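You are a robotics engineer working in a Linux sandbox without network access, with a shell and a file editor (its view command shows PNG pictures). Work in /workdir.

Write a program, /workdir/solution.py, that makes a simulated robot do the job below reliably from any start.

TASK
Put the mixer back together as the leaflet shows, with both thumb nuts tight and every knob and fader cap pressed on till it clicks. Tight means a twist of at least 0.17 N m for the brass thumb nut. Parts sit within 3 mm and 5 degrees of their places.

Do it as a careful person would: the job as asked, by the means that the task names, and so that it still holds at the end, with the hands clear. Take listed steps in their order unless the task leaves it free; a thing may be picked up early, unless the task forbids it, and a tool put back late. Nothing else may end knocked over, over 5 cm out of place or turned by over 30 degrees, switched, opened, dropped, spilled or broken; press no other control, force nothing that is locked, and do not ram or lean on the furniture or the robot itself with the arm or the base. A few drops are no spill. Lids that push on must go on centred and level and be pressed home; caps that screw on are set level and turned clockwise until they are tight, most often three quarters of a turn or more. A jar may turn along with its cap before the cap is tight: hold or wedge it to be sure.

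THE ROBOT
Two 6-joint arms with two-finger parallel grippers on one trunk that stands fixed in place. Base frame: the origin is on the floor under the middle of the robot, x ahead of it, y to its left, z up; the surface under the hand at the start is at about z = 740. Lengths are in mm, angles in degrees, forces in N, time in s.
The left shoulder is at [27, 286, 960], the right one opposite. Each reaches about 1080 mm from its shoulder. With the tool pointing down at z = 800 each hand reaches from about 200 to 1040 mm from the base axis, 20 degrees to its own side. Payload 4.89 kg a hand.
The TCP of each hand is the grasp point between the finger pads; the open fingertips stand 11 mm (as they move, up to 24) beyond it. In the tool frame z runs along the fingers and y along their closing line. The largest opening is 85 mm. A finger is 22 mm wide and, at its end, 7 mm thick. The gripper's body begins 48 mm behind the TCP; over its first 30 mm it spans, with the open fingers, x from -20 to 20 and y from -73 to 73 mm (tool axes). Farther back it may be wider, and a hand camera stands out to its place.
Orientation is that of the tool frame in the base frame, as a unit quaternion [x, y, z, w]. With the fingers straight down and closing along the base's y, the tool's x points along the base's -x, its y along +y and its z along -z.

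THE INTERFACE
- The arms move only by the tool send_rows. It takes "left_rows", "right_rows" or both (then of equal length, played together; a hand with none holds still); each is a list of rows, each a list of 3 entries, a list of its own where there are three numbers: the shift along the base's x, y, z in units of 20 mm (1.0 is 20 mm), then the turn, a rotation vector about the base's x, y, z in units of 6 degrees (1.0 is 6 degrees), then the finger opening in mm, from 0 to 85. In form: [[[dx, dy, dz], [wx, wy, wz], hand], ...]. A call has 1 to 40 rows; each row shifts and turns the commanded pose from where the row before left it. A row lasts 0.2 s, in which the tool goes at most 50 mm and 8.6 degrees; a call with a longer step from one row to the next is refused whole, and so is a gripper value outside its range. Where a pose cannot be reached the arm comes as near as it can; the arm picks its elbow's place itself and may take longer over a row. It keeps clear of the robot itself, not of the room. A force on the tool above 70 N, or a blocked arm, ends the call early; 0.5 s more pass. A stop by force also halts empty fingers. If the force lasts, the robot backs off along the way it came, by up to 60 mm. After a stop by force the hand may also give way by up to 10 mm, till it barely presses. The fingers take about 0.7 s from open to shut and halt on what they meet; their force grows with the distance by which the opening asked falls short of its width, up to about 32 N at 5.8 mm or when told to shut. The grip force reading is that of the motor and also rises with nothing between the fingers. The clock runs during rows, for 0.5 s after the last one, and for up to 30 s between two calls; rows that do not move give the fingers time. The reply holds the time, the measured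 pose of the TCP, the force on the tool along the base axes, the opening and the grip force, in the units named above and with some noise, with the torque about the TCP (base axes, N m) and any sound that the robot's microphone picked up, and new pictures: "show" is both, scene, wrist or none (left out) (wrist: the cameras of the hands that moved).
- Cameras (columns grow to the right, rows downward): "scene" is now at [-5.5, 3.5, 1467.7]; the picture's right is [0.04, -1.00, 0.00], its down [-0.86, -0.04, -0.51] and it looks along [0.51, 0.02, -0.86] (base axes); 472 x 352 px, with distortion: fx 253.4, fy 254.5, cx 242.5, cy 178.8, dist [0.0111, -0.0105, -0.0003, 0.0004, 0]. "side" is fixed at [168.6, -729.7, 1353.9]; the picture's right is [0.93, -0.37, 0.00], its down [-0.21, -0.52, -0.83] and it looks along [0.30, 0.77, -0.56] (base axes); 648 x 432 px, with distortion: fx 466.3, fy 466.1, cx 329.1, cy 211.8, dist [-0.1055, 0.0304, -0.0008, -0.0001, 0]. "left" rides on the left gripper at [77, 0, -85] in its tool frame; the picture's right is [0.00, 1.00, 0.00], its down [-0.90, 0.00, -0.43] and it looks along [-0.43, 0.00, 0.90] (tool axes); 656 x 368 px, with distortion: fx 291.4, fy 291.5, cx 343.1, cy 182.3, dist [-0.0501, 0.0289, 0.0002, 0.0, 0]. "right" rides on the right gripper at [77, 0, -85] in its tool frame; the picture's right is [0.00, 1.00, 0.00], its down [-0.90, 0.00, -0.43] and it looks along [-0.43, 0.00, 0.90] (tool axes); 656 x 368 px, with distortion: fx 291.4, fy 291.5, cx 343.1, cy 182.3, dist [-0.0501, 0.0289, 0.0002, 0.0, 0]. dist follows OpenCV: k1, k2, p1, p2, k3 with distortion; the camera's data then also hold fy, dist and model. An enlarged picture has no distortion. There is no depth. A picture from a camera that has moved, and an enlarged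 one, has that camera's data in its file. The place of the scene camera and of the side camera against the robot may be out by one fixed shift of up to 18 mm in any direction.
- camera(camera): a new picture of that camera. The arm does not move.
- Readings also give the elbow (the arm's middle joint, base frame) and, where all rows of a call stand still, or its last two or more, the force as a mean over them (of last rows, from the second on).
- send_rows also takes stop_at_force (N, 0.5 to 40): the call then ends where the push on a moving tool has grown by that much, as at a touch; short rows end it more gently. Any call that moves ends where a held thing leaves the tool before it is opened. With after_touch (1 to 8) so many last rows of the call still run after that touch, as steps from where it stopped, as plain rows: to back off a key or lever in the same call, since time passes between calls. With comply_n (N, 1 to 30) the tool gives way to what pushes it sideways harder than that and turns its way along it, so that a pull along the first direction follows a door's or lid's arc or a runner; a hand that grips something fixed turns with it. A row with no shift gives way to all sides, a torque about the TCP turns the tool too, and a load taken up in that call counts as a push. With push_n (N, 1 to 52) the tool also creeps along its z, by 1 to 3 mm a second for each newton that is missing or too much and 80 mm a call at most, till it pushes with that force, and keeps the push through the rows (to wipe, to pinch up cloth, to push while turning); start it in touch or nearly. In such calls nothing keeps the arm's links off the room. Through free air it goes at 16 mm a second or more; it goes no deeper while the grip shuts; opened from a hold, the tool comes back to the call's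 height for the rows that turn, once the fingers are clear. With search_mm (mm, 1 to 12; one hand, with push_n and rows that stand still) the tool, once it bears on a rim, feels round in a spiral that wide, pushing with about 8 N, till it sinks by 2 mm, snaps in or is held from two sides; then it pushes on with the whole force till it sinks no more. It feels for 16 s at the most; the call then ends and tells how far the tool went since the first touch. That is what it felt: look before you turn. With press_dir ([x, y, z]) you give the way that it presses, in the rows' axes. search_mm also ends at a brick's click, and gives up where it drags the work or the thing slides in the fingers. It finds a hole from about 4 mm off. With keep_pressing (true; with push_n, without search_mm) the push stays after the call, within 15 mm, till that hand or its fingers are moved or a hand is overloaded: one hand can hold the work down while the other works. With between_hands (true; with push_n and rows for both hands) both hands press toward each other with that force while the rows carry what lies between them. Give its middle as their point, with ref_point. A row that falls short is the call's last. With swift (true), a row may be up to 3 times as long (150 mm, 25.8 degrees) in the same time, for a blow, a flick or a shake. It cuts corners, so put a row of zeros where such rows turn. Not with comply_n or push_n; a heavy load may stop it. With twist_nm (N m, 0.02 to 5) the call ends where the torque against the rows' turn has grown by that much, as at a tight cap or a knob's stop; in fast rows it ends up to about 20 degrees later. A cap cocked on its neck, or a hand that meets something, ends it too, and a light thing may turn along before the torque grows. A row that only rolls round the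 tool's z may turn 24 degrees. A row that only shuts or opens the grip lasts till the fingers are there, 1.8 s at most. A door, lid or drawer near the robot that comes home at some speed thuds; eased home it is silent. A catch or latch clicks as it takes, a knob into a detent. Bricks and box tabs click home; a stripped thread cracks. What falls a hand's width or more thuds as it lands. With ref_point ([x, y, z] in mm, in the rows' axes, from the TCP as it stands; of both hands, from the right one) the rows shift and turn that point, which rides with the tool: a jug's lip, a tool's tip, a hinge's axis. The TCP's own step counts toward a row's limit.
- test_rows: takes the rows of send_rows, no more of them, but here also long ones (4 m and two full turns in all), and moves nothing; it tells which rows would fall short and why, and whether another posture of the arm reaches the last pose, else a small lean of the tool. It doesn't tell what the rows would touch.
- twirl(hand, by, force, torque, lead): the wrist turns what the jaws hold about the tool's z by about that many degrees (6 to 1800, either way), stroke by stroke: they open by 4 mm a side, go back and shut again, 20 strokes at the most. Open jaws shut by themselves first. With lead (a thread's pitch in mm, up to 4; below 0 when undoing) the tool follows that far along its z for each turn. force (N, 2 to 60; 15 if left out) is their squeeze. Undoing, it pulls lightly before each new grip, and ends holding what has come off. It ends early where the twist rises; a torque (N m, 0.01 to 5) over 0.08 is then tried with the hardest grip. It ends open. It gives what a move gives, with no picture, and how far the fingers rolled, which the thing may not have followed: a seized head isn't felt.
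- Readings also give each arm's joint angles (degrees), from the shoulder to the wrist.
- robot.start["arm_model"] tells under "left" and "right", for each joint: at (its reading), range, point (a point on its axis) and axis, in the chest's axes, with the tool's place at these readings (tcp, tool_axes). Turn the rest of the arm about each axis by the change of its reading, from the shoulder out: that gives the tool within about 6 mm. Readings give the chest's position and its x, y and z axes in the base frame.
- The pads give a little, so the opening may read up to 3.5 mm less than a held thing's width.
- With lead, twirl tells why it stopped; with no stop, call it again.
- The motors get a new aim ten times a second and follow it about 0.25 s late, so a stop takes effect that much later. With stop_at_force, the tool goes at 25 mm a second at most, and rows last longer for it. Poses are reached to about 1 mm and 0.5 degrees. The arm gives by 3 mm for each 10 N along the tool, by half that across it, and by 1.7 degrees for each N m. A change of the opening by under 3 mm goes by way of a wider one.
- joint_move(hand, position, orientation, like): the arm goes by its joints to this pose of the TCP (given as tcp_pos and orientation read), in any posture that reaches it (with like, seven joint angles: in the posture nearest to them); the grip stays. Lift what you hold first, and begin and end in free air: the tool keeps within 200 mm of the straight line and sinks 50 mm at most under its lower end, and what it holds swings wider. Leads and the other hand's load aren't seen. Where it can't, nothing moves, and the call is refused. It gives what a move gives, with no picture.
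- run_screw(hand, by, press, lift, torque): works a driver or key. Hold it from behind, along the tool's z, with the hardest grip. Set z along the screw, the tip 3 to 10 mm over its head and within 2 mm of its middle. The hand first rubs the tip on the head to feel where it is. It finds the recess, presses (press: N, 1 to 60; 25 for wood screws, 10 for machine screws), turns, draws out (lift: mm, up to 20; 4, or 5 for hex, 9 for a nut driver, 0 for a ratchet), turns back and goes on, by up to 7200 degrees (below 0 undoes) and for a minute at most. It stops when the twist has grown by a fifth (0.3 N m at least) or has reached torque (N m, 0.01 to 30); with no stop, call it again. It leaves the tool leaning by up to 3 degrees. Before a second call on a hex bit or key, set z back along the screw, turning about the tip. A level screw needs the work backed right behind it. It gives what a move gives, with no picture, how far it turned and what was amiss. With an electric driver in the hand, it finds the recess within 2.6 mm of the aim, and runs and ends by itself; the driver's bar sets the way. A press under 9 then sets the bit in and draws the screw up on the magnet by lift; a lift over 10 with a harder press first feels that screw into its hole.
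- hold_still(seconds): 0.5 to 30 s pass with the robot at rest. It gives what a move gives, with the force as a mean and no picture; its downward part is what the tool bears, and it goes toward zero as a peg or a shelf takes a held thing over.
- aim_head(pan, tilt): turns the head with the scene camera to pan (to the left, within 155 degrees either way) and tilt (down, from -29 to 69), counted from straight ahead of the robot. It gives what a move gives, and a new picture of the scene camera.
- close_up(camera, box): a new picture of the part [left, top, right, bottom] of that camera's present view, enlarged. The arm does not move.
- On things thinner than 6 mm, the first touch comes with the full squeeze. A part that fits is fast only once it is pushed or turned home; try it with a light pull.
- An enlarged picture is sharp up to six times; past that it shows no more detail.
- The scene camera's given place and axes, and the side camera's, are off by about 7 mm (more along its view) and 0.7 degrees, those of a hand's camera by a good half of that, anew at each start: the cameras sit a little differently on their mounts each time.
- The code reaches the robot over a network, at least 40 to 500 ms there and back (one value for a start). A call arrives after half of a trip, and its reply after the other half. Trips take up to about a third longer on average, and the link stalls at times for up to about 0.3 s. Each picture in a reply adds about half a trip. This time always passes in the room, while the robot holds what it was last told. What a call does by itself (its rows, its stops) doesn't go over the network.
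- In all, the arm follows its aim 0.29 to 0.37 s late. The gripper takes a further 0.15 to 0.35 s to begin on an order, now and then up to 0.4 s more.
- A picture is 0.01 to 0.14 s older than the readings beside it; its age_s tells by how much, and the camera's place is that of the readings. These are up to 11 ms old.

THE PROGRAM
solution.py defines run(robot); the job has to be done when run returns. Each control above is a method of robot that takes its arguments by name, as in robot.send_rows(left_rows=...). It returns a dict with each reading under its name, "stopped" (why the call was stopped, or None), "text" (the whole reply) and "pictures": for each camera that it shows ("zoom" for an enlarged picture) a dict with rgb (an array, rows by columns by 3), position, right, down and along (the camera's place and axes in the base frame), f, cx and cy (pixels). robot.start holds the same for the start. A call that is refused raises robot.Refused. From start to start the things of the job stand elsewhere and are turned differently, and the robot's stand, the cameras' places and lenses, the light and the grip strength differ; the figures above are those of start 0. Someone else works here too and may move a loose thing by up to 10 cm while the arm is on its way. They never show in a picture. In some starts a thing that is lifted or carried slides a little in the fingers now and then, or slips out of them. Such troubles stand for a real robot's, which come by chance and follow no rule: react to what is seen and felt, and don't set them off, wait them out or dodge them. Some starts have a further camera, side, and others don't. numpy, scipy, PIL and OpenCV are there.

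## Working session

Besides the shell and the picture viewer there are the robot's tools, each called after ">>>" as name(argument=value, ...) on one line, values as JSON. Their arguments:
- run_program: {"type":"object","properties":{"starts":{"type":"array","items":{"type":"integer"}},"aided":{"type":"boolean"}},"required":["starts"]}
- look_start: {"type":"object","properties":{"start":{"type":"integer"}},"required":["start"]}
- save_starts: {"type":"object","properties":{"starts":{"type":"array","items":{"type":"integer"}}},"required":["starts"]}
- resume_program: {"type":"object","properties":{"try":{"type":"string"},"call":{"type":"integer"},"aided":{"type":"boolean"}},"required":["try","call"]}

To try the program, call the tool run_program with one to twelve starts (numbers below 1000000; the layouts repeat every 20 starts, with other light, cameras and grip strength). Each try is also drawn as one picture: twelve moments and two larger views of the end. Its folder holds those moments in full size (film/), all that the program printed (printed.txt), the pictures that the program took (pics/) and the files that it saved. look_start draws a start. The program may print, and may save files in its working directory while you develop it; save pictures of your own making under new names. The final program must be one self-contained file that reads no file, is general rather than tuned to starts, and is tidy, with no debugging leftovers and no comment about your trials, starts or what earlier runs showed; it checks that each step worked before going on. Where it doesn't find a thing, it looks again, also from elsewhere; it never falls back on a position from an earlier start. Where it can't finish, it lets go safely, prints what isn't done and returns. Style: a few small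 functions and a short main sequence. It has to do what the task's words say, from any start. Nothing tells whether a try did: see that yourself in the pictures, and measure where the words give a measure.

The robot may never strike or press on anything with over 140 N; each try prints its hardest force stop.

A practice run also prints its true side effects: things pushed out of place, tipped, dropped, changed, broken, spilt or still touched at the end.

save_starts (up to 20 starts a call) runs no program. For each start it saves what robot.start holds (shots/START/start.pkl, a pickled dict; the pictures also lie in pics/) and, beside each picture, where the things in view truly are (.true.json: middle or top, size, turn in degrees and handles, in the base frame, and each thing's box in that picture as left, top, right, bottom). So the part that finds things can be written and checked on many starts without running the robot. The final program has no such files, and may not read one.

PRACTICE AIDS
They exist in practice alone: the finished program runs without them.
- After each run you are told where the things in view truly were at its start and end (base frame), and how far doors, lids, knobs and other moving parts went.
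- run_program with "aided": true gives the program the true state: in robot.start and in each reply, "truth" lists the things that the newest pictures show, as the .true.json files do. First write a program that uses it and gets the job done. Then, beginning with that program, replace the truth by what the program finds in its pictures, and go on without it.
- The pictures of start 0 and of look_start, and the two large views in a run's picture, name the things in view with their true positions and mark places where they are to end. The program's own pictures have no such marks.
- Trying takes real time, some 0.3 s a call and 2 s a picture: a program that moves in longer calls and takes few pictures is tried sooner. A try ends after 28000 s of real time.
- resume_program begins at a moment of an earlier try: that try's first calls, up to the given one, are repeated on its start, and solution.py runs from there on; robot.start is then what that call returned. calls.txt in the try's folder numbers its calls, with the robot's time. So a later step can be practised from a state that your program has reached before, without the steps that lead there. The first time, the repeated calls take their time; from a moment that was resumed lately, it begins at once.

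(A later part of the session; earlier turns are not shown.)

View /workdir/pics/scenes0.png

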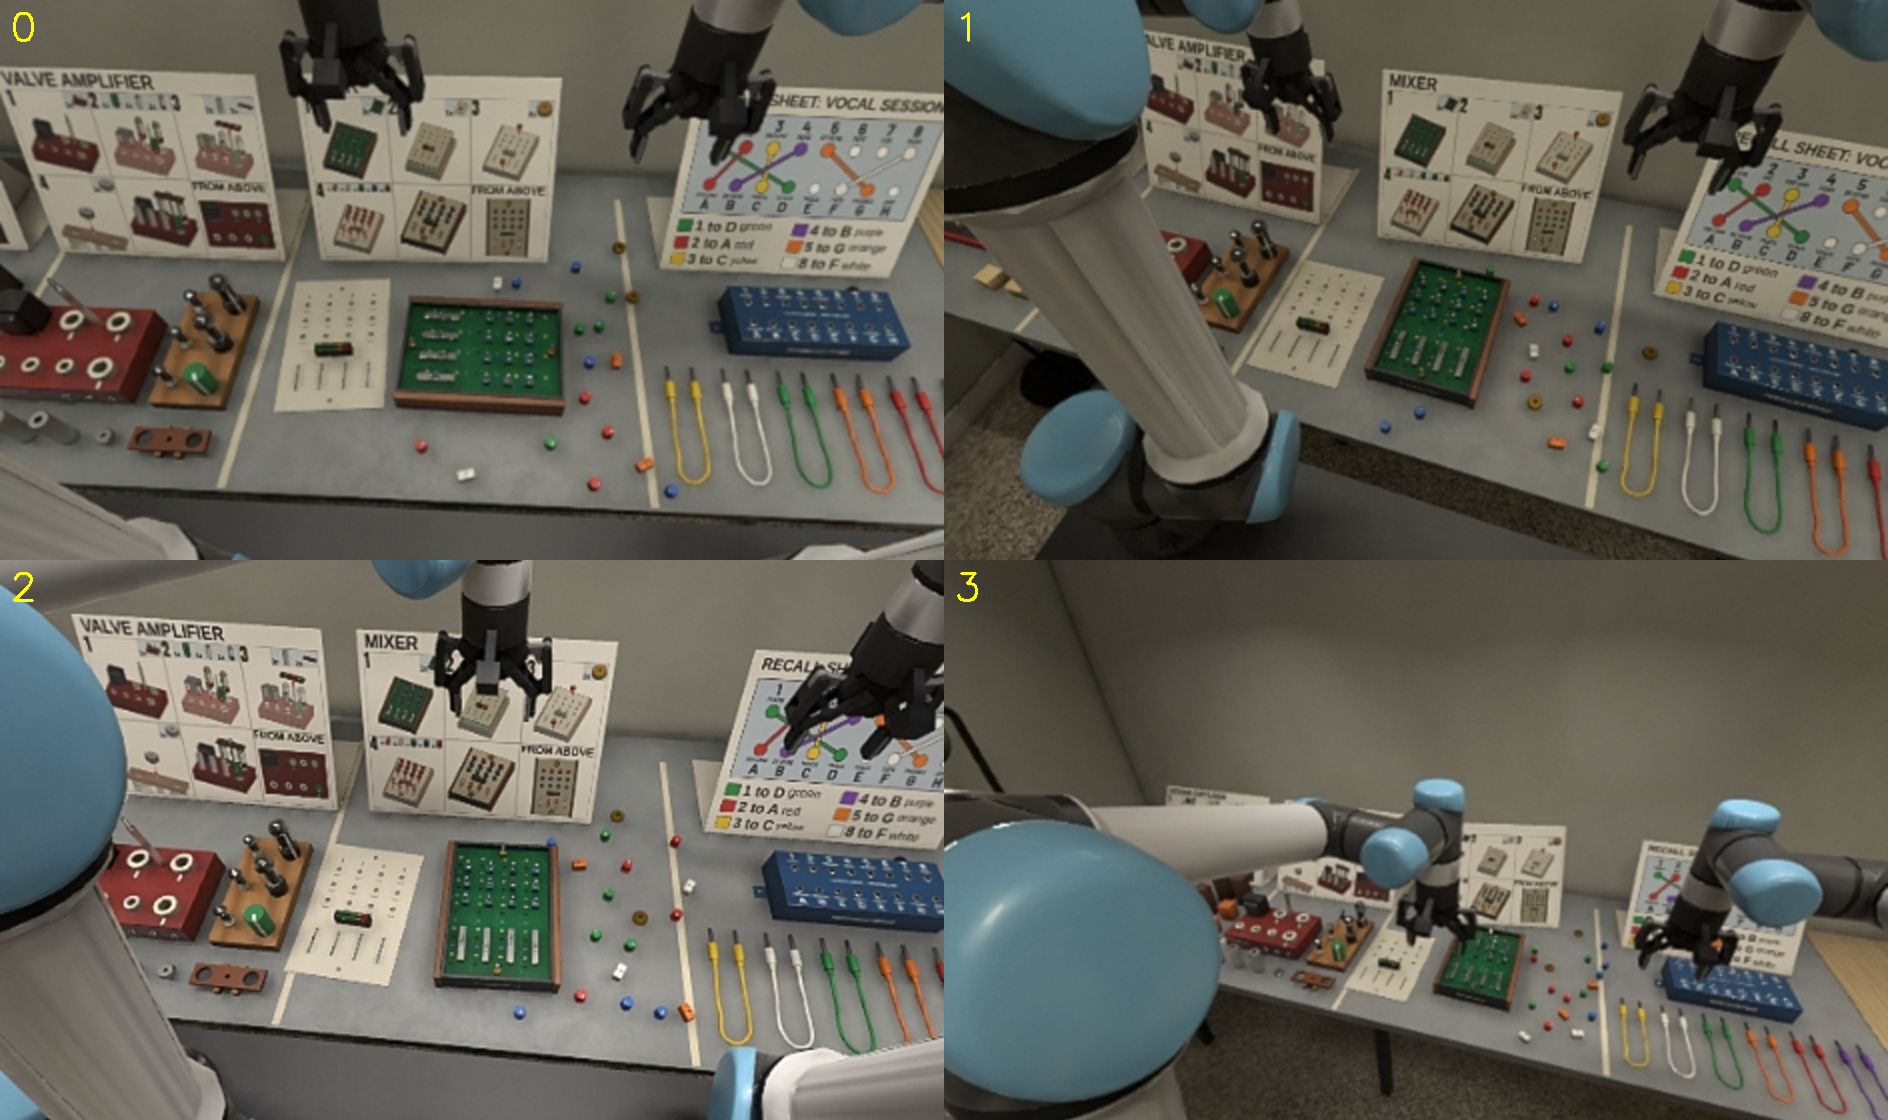

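View /workdir/pics/scenes1.png

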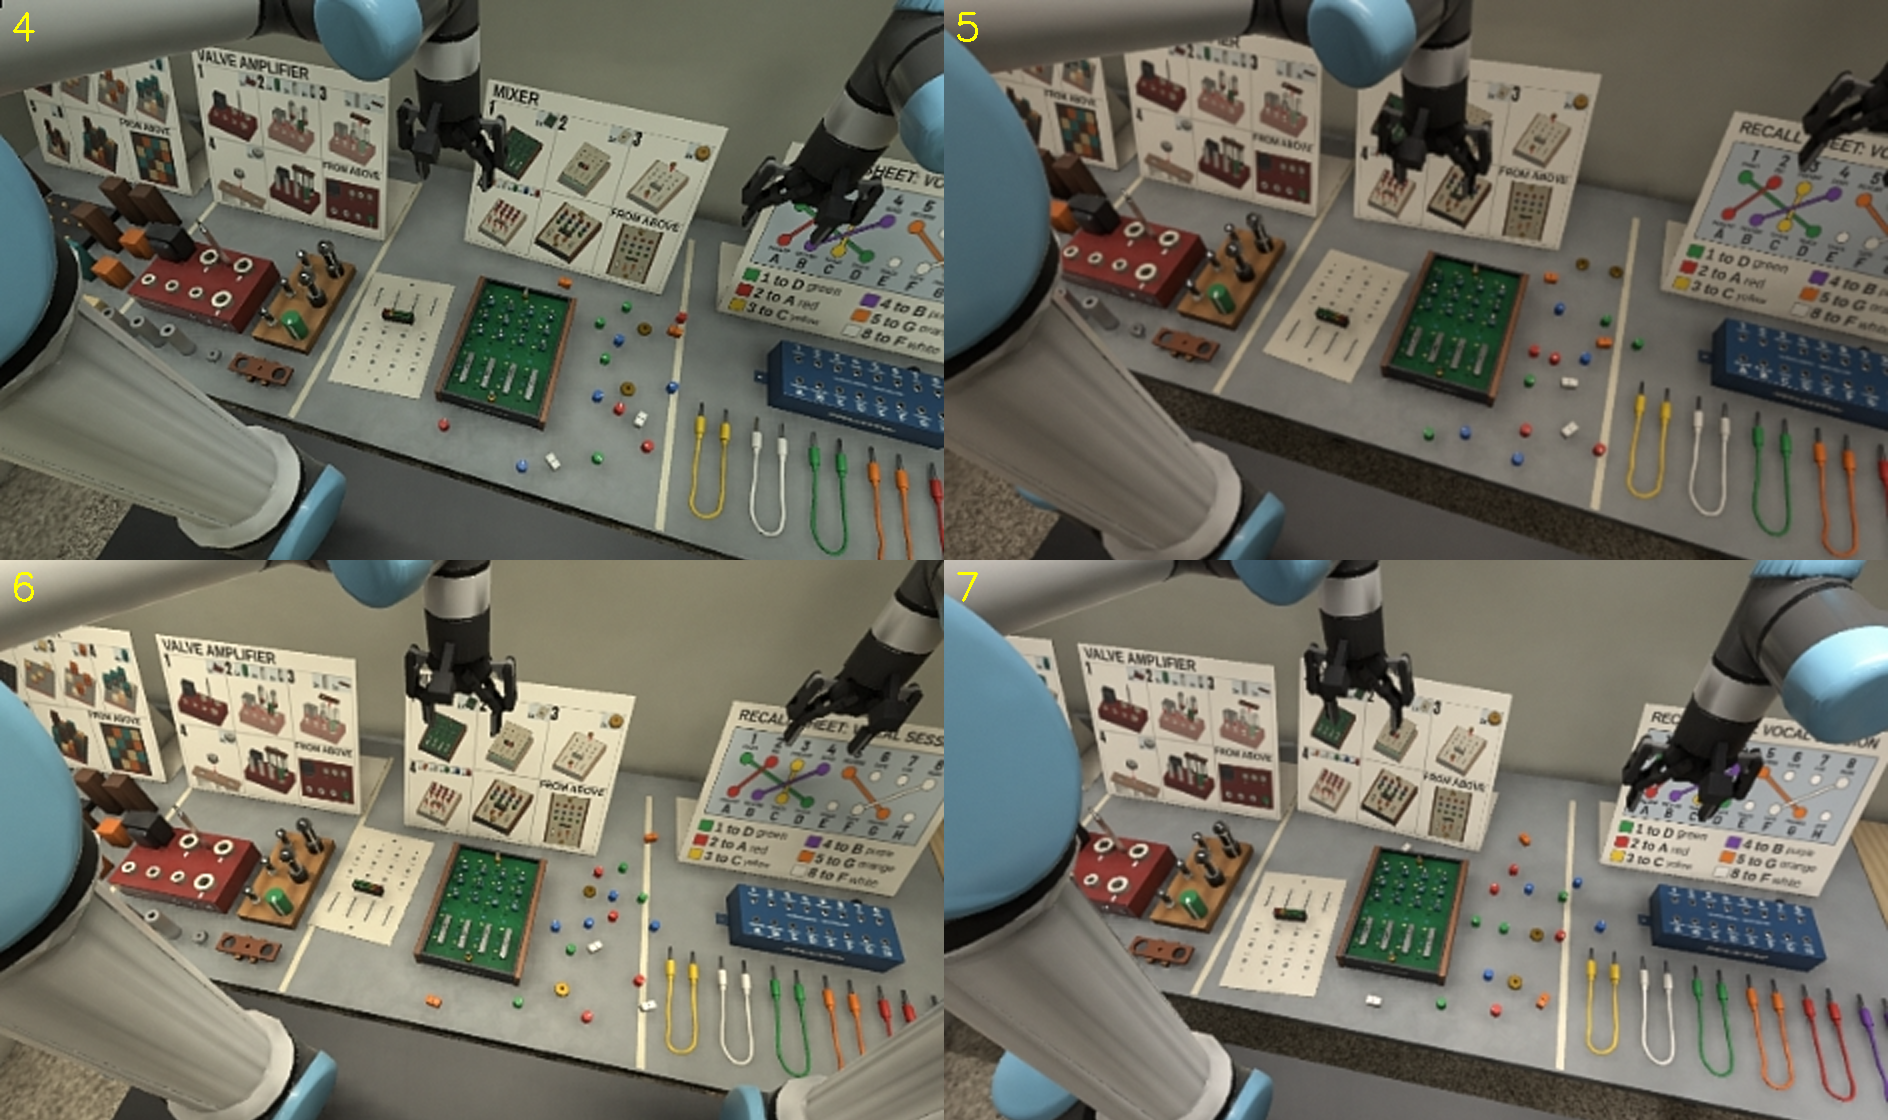

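View /workdir/pics/scenes2.png

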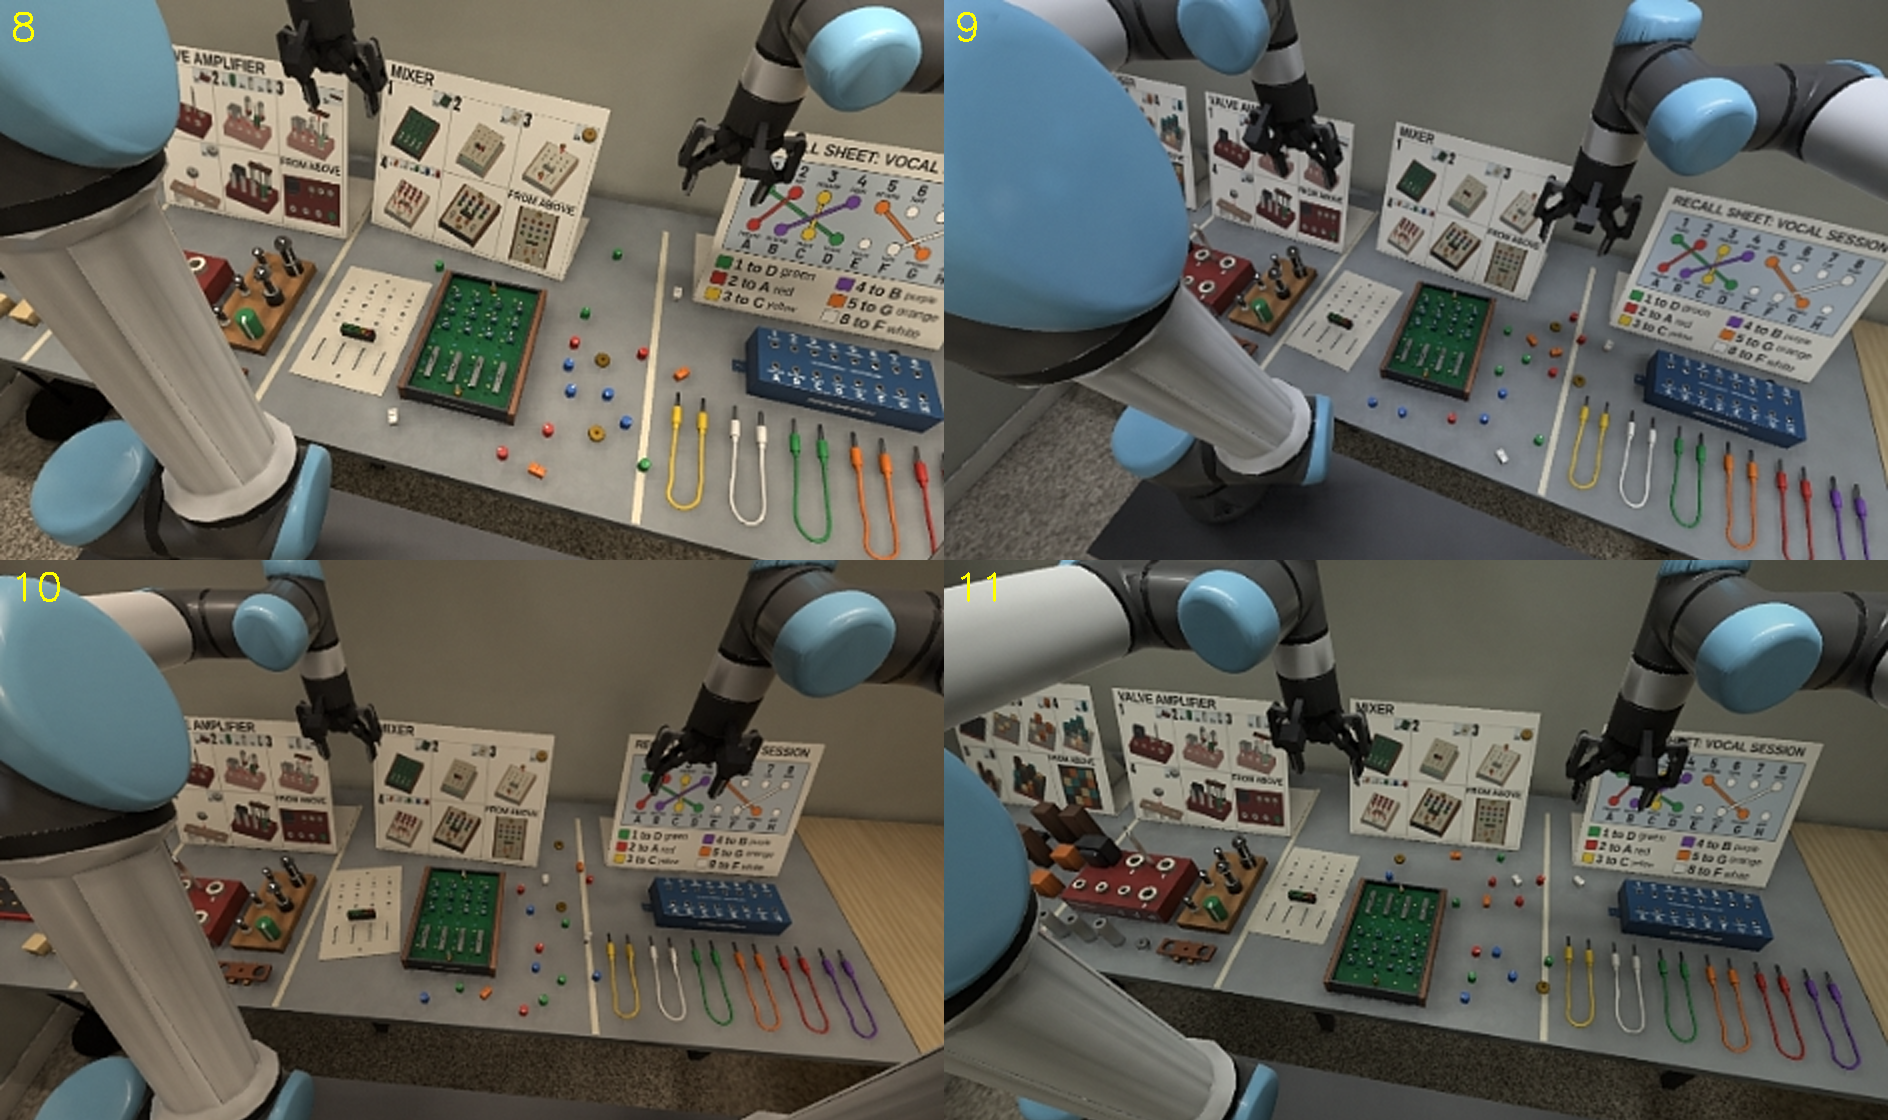

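>>> look_start(start=3)

```text
time_s: 0.0
left_tcp_pos: [588.1, 180.0, 1011.5]
left_orientation: [0.0, 1.0, 0.0, 0.0]
left_wrist_force: [0.3, 0.1, -0.5]
left_wrist_torque: [-0.01, -0.03, -0.02]
left_gripper_width: 85.2
left_gripper_force: 0.1
left_joint angles: [11.1, 12.5, 0.0, 95.6, 108.0, 90.0, 11.1]
left_elbow: [148.6, 396.0, 1376.2]
right_tcp_pos: [657.4, -238.2, 1001.0]
right_orientation: [0.0, 1.0, 0.0, 0.0]
right_wrist_force: [0.3, 0.0, -0.1]
right_wrist_torque: [-0.03, 0.01, 0.03]
right_gripper_width: 85.4
right_gripper_force: 0.0
right_joint angles: [4.5, 18.7, 0.0, 89.0, 107.7, 90.0, 4.5]
right_elbow: [193.3, -401.7, 1362.6]
chest position: [-0.0, 0.0, 959.9]
chest axes: [[1.0, 0.0, 0.0], [0.0, 1.0, 0.0], [0.0, 0.0, 1.0]]
head pan, tilt: [15.7, 36.2]
pictures: runs/002_start3/pics/000_scene.png, runs/002_start3/pics/000_right.png, runs/002_start3/pics/000_left.png, runs/002_start3/pics/000_side.png
```

View /workdir/runs/002_start3/pics/000_side.png

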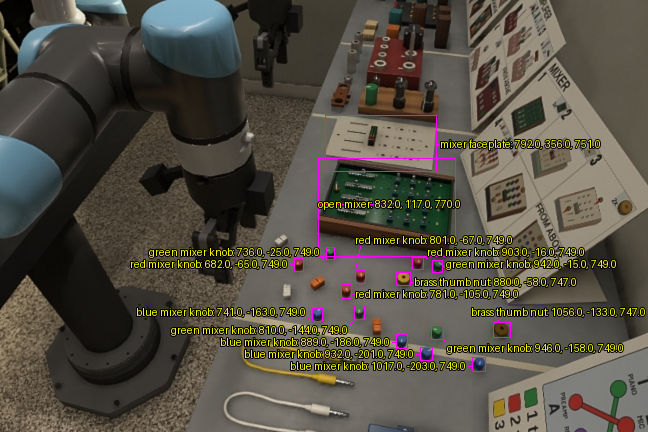

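```bash
cd /workdir; python3 -c "
import pickle, json, numpy as np, cv2
import matplotlib
" ; python3 -c "
import pickle, json, numpy as np, cv2
for i in range(20):
    t=json.load(open(f'shots/{i}/pics/000_scene.true.json'))['things']
    P=np.array([x['centre'] for x in t if 'knob' in x['name'] or 'nut' in x['name']])
    m=[x for x in t if x['name']=='open mixer'][0]
    d=np.linalg.norm(P[:,None,:2]-P[None,:,:2],axis=2)+np.eye(len(P))*1e3
    Q=P[:,:2]-m['centre'][:2]
    a=np.radians(m['yaw']); R=np.array([[np.cos(a),np.sin(a)],[-np.sin(a),np.cos(a)]])
    L=np.abs(Q@R.T)-[96,130]
    g=np.linalg.norm(np.maximum(L,0),axis=1)
    print(i,'x',P[:,0].min(),P[:,0].max(),'y',P[:,1].min(),P[:,1].max(),'rel',Q.min(0),Q.max(0),'mind',d.min().round(1),'box gap',g.min().round(1), set(x['tilt'] for x in t), set(P[:,2]))
"
```

```text
0 x 217.0 677.0 y -263.0 102.0 rel [-207. -281.] [253.  84.] mind 35.9 box gap 31.9 {0} {np.float64(747.0), np.float64(749.0)}
1 x 271.0 642.0 y -203.0 192.0 rel [-204. -363.] [167.  32.] mind 36.1 box gap 34.0 {0} {np.float64(747.0), np.float64(749.0)}
2 x 247.0 651.0 y -294.0 -29.0 rel [-163. -308.] [241. -43.] mind 52.0 box gap 29.1 {0} {np.float64(747.0), np.float64(749.0)}
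3 x 682.0 1056.0 y -203.0 -15.0 rel [-150. -320.] [ 224. -132.] mind 39.0 box gap 32.1 {0} {np.float64(747.0), np.float64(749.0)}
4 x 226.0 593.0 y -185.0 176.0 rel [-199. -295.] [168.  66.] mind 42.4 box gap 40.0 {0} {np.float64(747.0), np.float64(749.0)}
5 x 280.0 699.0 y -170.0 125.0 rel [-204. -306.] [215. -11.] mind 36.2 box gap 43.0 {0} {np.float64(747.0), np.float64(749.0)}
6 x 259.0 588.0 y -205.0 23.0 rel [-163. -322.] [166. -94.] mind 46.0 box gap 28.8 {0} {np.float64(747.0), np.float64(749.0)}
7 x 312.0 626.0 y -200.0 63.0 rel [-163. -360.] [151. -97.] mind 42.4 box gap 33.0 {0} {np.float64(747.0), np.float64(749.0)}
8 x 294.0 763.0 y -142.0 283.0 rel [-181. -302.] [288. 123.] mind 48.1 box gap 43.4 {0} {np.float64(747.0), np.float64(749.0)}
9 x 296.0 671.0 y -112.0 273.0 rel [-196. -309.] [179.  76.] mind 54.2 box gap 42.5 {0} {np.float64(747.0), np.float64(749.0)}
10 x 326.0 794.0 y -203.0 144.0 rel [-199. -304.] [269.  43.] mind 46.3 box gap 31.6 {0} {np.float64(747.0), np.float64(749.0)}
11 x 350.0 726.0 y -145.0 217.0 rel [-100. -319.] [276.  43.] mind 41.3 box gap 23.0 {0} {np.float64(747.0), np.float64(749.0)}
12 x 229.0 662.0 y -134.0 180.0 rel [-197. -301.] [236.  13.] mind 39.0 box gap 43.0 {0} {np.float64(747.0), np.float64(749.0)}
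13 x 220.0 666.0 y -174.0 81.0 rel [-217. -285.] [229. -30.] mind 42.1 box gap 49.8 {0} {np.float64(747.0), np.float64(749.0)}
14 x 318.0 682.0 y -189.0 192.0 rel [-234. -288.] [130.  93.] mind 42.4 box gap 37.8 {0} {np.float64(747.0), np.float64(749.0)}
15 x 301.0 664.0 y -340.0 10.0 rel [-175. -337.] [188.  13.] mind 41.8 box gap 33.2 {0} {np.float64(747.0), np.float64(749.0)}
16 x 330.0 690.0 y -262.0 170.0 rel [-195. -372.] [165.  60.] mind 46.0 box gap 36.0 {0} {np.float64(747.0), np.float64(749.0)}
17 x 286.0 649.0 y -289.0 26.0 rel [-189. -349.] [174. -34.] mind 46.5 box gap 31.0 {0} {np.float64(747.0), np.float64(749.0)}
18 x 299.0 648.0 y -372.0 67.0 rel [-176. -382.] [173.  57.] mind 44.4 box gap 33.0 {0} {np.float64(747.0), np.float64(749.0)}
19 x 219.0 642.0 y -240.0 -86.0 rel [-190. -293.] [ 233. -139.] mind 43.9 box gap 34.4 {0} {np.float64(747.0), np.float64(749.0)}Traceback (most recent call last):
  File "<string>", line 3, in <module>
    import matplotlib
ModuleNotFoundError: No module named 'matplotlib'
```

```bash
mkdir -p /workdir/dev; cd /workdir; cat > dev/base.py <<'EOF'
import numpy as np, cv2, pickle, json
from scipy.spatial.transform import Rotation as Rot

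def down(yaw=0.0):
    return Rot.from_euler('z', yaw, degrees=True) * Rot.from_quat([0, 1, 0, 0])

class Arm:
    def __init__(s, robot, side):
        s.robot, s.side = robot, side
        s.read(robot.start); s.grip = 85.0
    def read(s, r):
        s.r = r
        s.p = np.array(r[s.side + '_tcp_pos'], float)
        s.R = Rot.from_quat(r[s.side + '_orientation'])
        s.F = np.array(r[s.side + '_wrist_force']); s.T = np.array(r[s.side + '_wrist_torque'])
        s.w = r[s.side + '_gripper_width']
        return r
    def rows(s, rows, **kw):
        return s.read(s.robot.send_rows(**{s.side + '_rows': rows}, **kw))
    def go(s, p=None, R=None, grip=None, step=40, turn=8, rest=0, **kw):
        d = np.zeros(3) if p is None else np.array(p, float) - s.p
        w = np.zeros(3) if R is None else np.degrees((R * s.R.inv()).as_rotvec())
        if grip is not None: s.grip = float(grip)
        n = int(max(1, np.ceil(np.linalg.norm(d) / step), np.ceil(np.linalg.norm(w) / turn)))
        rows = [[list(d / n / 20), list(w / n / 6), s.grip]] * n + [[[0,0,0],[0,0,0],s.grip]] * rest
        while rows:
            r = s.rows(rows[:40], **kw); rows = rows[40:]
            if r['stopped']: break
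        return r
    def log(s, tag=''):
        print(tag, s.side, 't', s.r['time_s'], s.p, np.round((s.R*down().inv()).as_rotvec(degrees=True),2), 'F', s.F, 'T', s.T, 'w', s.w, s.r[s.side+'_gripper_force'], 'stop', s.r['stopped'])
def thing(r, name):
    return [t for t in r['truth'] if name in t['name']]
EOF
cat dev/base.py > solution.py; cat >> solution.py <<'EOF'
def run(robot):
    tr = robot.start['truth']
    print(json.dumps(tr)[:6000])
    L, Rr = Arm(robot,'left'), Arm(robot,'right')
    L.go([450, 450, 1100]); L.log()
    Rr.go([450, -450, 1100]); Rr.log()
    r = robot.camera(camera='scene')
    print(r['text'])
    r = robot.close_up(camera='scene', box=[145,30,290,140])
    print(r['text']); print({k:v for k,v in r['pictures']['zoom'].items() if k!='rgb'}, r['pictures']['zoom']['rgb'].shape)
    robot.close_up(camera='scene', box=[150,85,220,135])
    robot.close_up(camera='scene', box=[215,85,285,135])
    robot.close_up(camera='scene', box=[150,35,220,90])
    robot.close_up(camera='scene', box=[215,35,285,90])
    Rr.go([420, 18, 930], show='wrist'); Rr.log()
    r = robot.close_up(camera='right', box=[164,0,492,184])
    print({k:v for k,v in r['pictures']['zoom'].items() if k!='rgb'}, r['pictures']['zoom']['rgb'].shape)
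    r = robot.close_up(camera='right', box=[280,100,400,220])
    print({k:v for k,v in r['pictures']['zoom'].items() if k!='rgb'}, r['pictures']['zoom']['rgb'].shape)
    r = robot.close_up(camera='right', box=[0,0,656,368])
    print({k:v for k,v in r['pictures']['zoom'].items() if k!='rgb'}, r['pictures']['zoom']['rgb'].shape)
    Rr.go([400, -170, 860], show='wrist'); Rr.log()
    L.go([450, 265, 930], show='wrist'); L.log()
    r = robot.close_up(camera='left', box=[200,0,490,300])
EOF
```

```text
(no output)
```

>>> run_program(starts=[0], aided=true)

```text
start 0: the program ran to its end; ended at 22 s after 15 calls; force stops 0; side effects: none; picture: runs/003_start0/film.png
truly, at the start (base frame, mm): open mixer middle [424.0, 18.0, 770.0], turned 179.0 degrees; mixer faceplate middle [450.0, 265.0, 751.0], turned -85.0 degrees; brass thumb nut middle [677.0, -229.0, 747.0], turned -30.0 degrees; brass thumb nut middle [561.0, -244.0, 747.0], turned -92.0 degrees; red mixer knob middle [267.0, 102.0, 749.0], turned -161.0 degrees; red mixer knob middle [303.0, -179.0, 749.0], turned -179.0 degrees; red mixer knob middle [222.0, -153.0, 749.0], turned 157.0 degrees; red mixer knob middle [359.0, -147.0, 749.0], turned -145.0 degrees; blue mixer knob middle [625.0, -146.0, 749.0], turned 62.0 degrees; blue mixer knob middle [217.0, -263.0, 749.0], turned 10.0 degrees; blue mixer knob middle [583.0, -36.0, 749.0], turned -50.0 degrees; blue mixer knob middle [424.0, -159.0, 749.0], turned 38.0 degrees; green mixer knob middle [281.0, -92.0, 749.0], turned 104.0 degrees; green mixer knob middle [559.0, -204.0, 749.0], turned -134.0 degrees; green mixer knob middle [488.0, -145.0, 749.0], turned 84.0 degrees; green mixer knob middle [496.0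, -180.0, 749.0], turned 11.0 degrees
truly, at the end (base frame, mm): open mixer middle [424.0, 18.0, 770.0], turned 179.0 degrees; mixer faceplate middle [450.0, 265.0, 751.0], turned -85.0 degrees; brass thumb nut middle [677.0, -229.0, 747.0], turned -30.0 degrees; brass thumb nut middle [561.0, -244.0, 747.0], turned -92.0 degrees; red mixer knob middle [267.0, 102.0, 749.0], turned -161.0 degrees; red mixer knob middle [303.0, -179.0, 749.0], turned -179.0 degrees; red mixer knob middle [222.0, -153.0, 749.0], turned 157.0 degrees; red mixer knob middle [359.0, -147.0, 749.0], turned -145.0 degrees; blue mixer knob middle [625.0, -146.0, 749.0], turned 62.0 degrees; blue mixer knob middle [217.0, -263.0, 749.0], turned 10.0 degrees; blue mixer knob middle [583.0, -36.0, 749.0], turned -50.0 degrees; blue mixer knob middle [424.0, -159.0, 749.0], turned 38.0 degrees; green mixer knob middle [281.0, -92.0, 749.0], turned 104.0 degrees; green mixer knob middle [559.0, -204.0, 749.0], turned -134.0 degrees; green mixer knob middle [488.0, -145.0, 749.0], turned 84.0 degrees; green mixer knob middle [496.0, -180.0, 749.0], turned 11.0 degrees
3.0, -36.0, 749.0], "size": [17.0, 17.0, 18.0], "yaw": -50.0, "tilt": 0, "foot_top_z": [740.0, 758.0]}, {"name": "blue mixer knob", "centre": [424.0, -159.0, 749.0], "size": [17.0, 17.0, 18.0], "yaw": 38.0, "tilt": 0, "foot_top_z": [740.0, 758.0]}, {"name": "green mixer knob", "centre": [281.0, -92.0, 749.0], "size": [17.0, 17.0, 18.0], "yaw": 104.0, "tilt": 0, "foot_top_z": [740.0, 758.0]}, {"name": "green mixer knob", "centre": [559.0, -204.0, 749.0], "size": [17.0, 17.0, 18.0], "yaw": -134.0, "tilt": 0, "foot_top_z": [740.0, 758.0]}, {"name": "green mixer knob", "centre": [488.0, -145.0, 749.0], "size": [17.0, 17.0, 18.0], "yaw":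 84.0, "tilt": 0, "foot_top_z": [740.0, 758.0]}, {"name": "green mixer knob", "centre": [496.0, -180.0, 749.0], "size": [17.0, 17.0, 18.0], "yaw": 11.0, "tilt": 0, "foot_top_z": [740.0, 758.0]}]
 left t 2.6 [ 451.2  448.7 1102. ] [-0.23 -0.11  0.  ] F [ 0.5 -0.2  0.2] T [-0.03  0.    0.02] w 85.4 0.0 stop None
 right t 5.2 [ 448.3 -449.5 1099.4] [ 0.23 -0.11  0.  ] F [ 0.  -0.2  0.1] T [ 0.   -0.02  0.  ] w 85.1 0.1 stop None
taken
3.22 times; it has an f, cx and cy of its own
{'position': array([  -5.5,    3.5, 1467.7]), 'right': array([ 0.0437, -0.999 ,  0.    ]), 'down': array([-0.8606, -0.0376, -0.5079]), 'along': array([ 0.5075,  0.0222, -0.8614]), 'f': 814.7, 'cx': 316.2, 'cy': 474.7, 'age_s': 0.032} (351, 472, 3)
 right t 13.1 [421.8  17.5 931.5] [-0.23  0.    0.  ] F [ 0.2 -0.6 -0.1] T [-0.05  0.    0.  ] w 85.1 0.1 stop None
{'position': array([ 345.7,   17.2, 1015.7]), 'right': array([-1.e-04,  1.e+00, -9.e-04]), 'down': array([9.022e-01, 4.000e-04, 4.314e-01]), 'along': array([ 4.314e-01, -8.000e-04, -9.022e-01]), 'f': 570.3, 'cx': 358.3, 'cy': 367.1, 'age_s': 0.045} (373, 656, 3)
{'position': array([ 345.7,   17.1, 1015.8]), 'right': array([-1.e-04,  1.e+00, -1.e-03]), 'down': array([9.021e-01, 5.000e-04, 4.315e-01]), 'along': array([ 4.315e-01, -8.000e-04, -9.021e-01]), 'f': 901.8, 'cx': 337.7, 'cy': 256.0, 'age_s': 0.048} (373, 656, 3)
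{'position': array([ 345.7,   17.1, 1015.7]), 'right': array([-1.e-04,  1.e+00, -1.e-03]), 'down': array([9.022e-01, 5.000e-04, 4.314e-01]), 'along': array([ 4.314e-01, -9.000e-04, -9.022e-01]), 'f': 286.8, 'cx': 342.1, 'cy': 184.8, 'age_s': 0.021} (373, 656, 3)
 right t 17.7 [ 398. -170.  860.] [0.11 0.   0.  ] F [ 0.1 -0.2  0.7] T [-0.03 -0.03  0.02] w 85.1 0.0 stop None
 left t 20.5 [448.  267.4 926.7] [0.11 0.   0.  ] F [ 0.2  0.4 -0.2] T [-0.02  0.02 -0.03] w 85.4 0.0 stop None
```

```bash
cd /workdir/runs/003_start0; ls . pics film; cat calls.txt; cat > /workdir/dev/mont.py <<'EOF'
import sys, cv2, numpy as np
# usage: mont.py out cols scale files...
out, cols, sc = sys.argv[1], int(sys.argv[2]), float(sys.argv[3])
ims=[]
for f in sys.argv[4:]:
    im=cv2.imread(f)
    im=cv2.resize(im,None,fx=sc,fy=sc,interpolation=cv2.INTER_CUBIC if sc>1 else cv2.INTER_AREA)
    cv2.putText(im,f.split('/')[-1][:-4],(4,14),0,0.45,(0,255,255),1)
    ims.append(im)
H=max(i.shape[0] for i in ims); W=max(i.shape[1] for i in ims)
rows=(len(ims)+cols-1)//cols
M=np.zeros((H*rows,W*cols,3),np.uint8)
for k,i in enumerate(ims):
    M[k//cols*H:k//cols*H+i.shape[0],k%cols*W:k%cols*W+i.shape[1]]=i
cv2.imwrite(out,M)
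EOF
```

```text
.:
calls.txt
film
film.png
pics
printed.txt
solution.py

film:
00_0s.png
01_0s.png
02_5s.png
03_5s.png
04_6s.png
05_6s.png
06_13s.png
07_13s.png
08_21s.png
09_21s.png
10_22s.png
11_22s.png

pics:
000_left.json
000_left.png
000_right.json
000_right.png
000_scene.json
000_scene.png
000_side.json
000_side.png
004_scene.json
004_scene.png
005_zoom.json
005_zoom.png
006_zoom.json
006_zoom.png
007_zoom.json
007_zoom.png
008_zoom.json
008_zoom.png
009_zoom.json
009_zoom.png
010_right.json
010_right.png
012_zoom.json
012_zoom.png
013_zoom.json
013_zoom.png
014_zoom.json
014_zoom.png
015_right.json
015_right.png
016_left.json
016_left.png
018_zoom.json
018_zoom.png
1 2.6 s send_rows
2 5.2 s send_rows
3 5.7 s camera
4 6.3 s close_up
5 7.0 s close_up
6 7.7 s close_up
7 8.4 s close_up
8 9.1 s close_up
9 13.1 s send_rows
10 13.7 s close_up
11 14.4 s close_up
12 15.0 s close_up
13 17.7 s send_rows
14 20.5 s send_rows
15 21.2 s close_up
```

```bash
cd /workdir/runs/003_start0/pics; python3 /workdir/dev/mont.py /workdir/pics/a.png 2 1.7 008_zoom.png 009_zoom.png 006_zoom.png 007_zoom.png;  python3 /workdir/dev/mont.py /workdir/pics/b.png 2 1.4 010_right.png 012_zoom.png 013_zoom.png 015_right.png 016_left.png 018_zoom.png
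```

```text
(no output)
```

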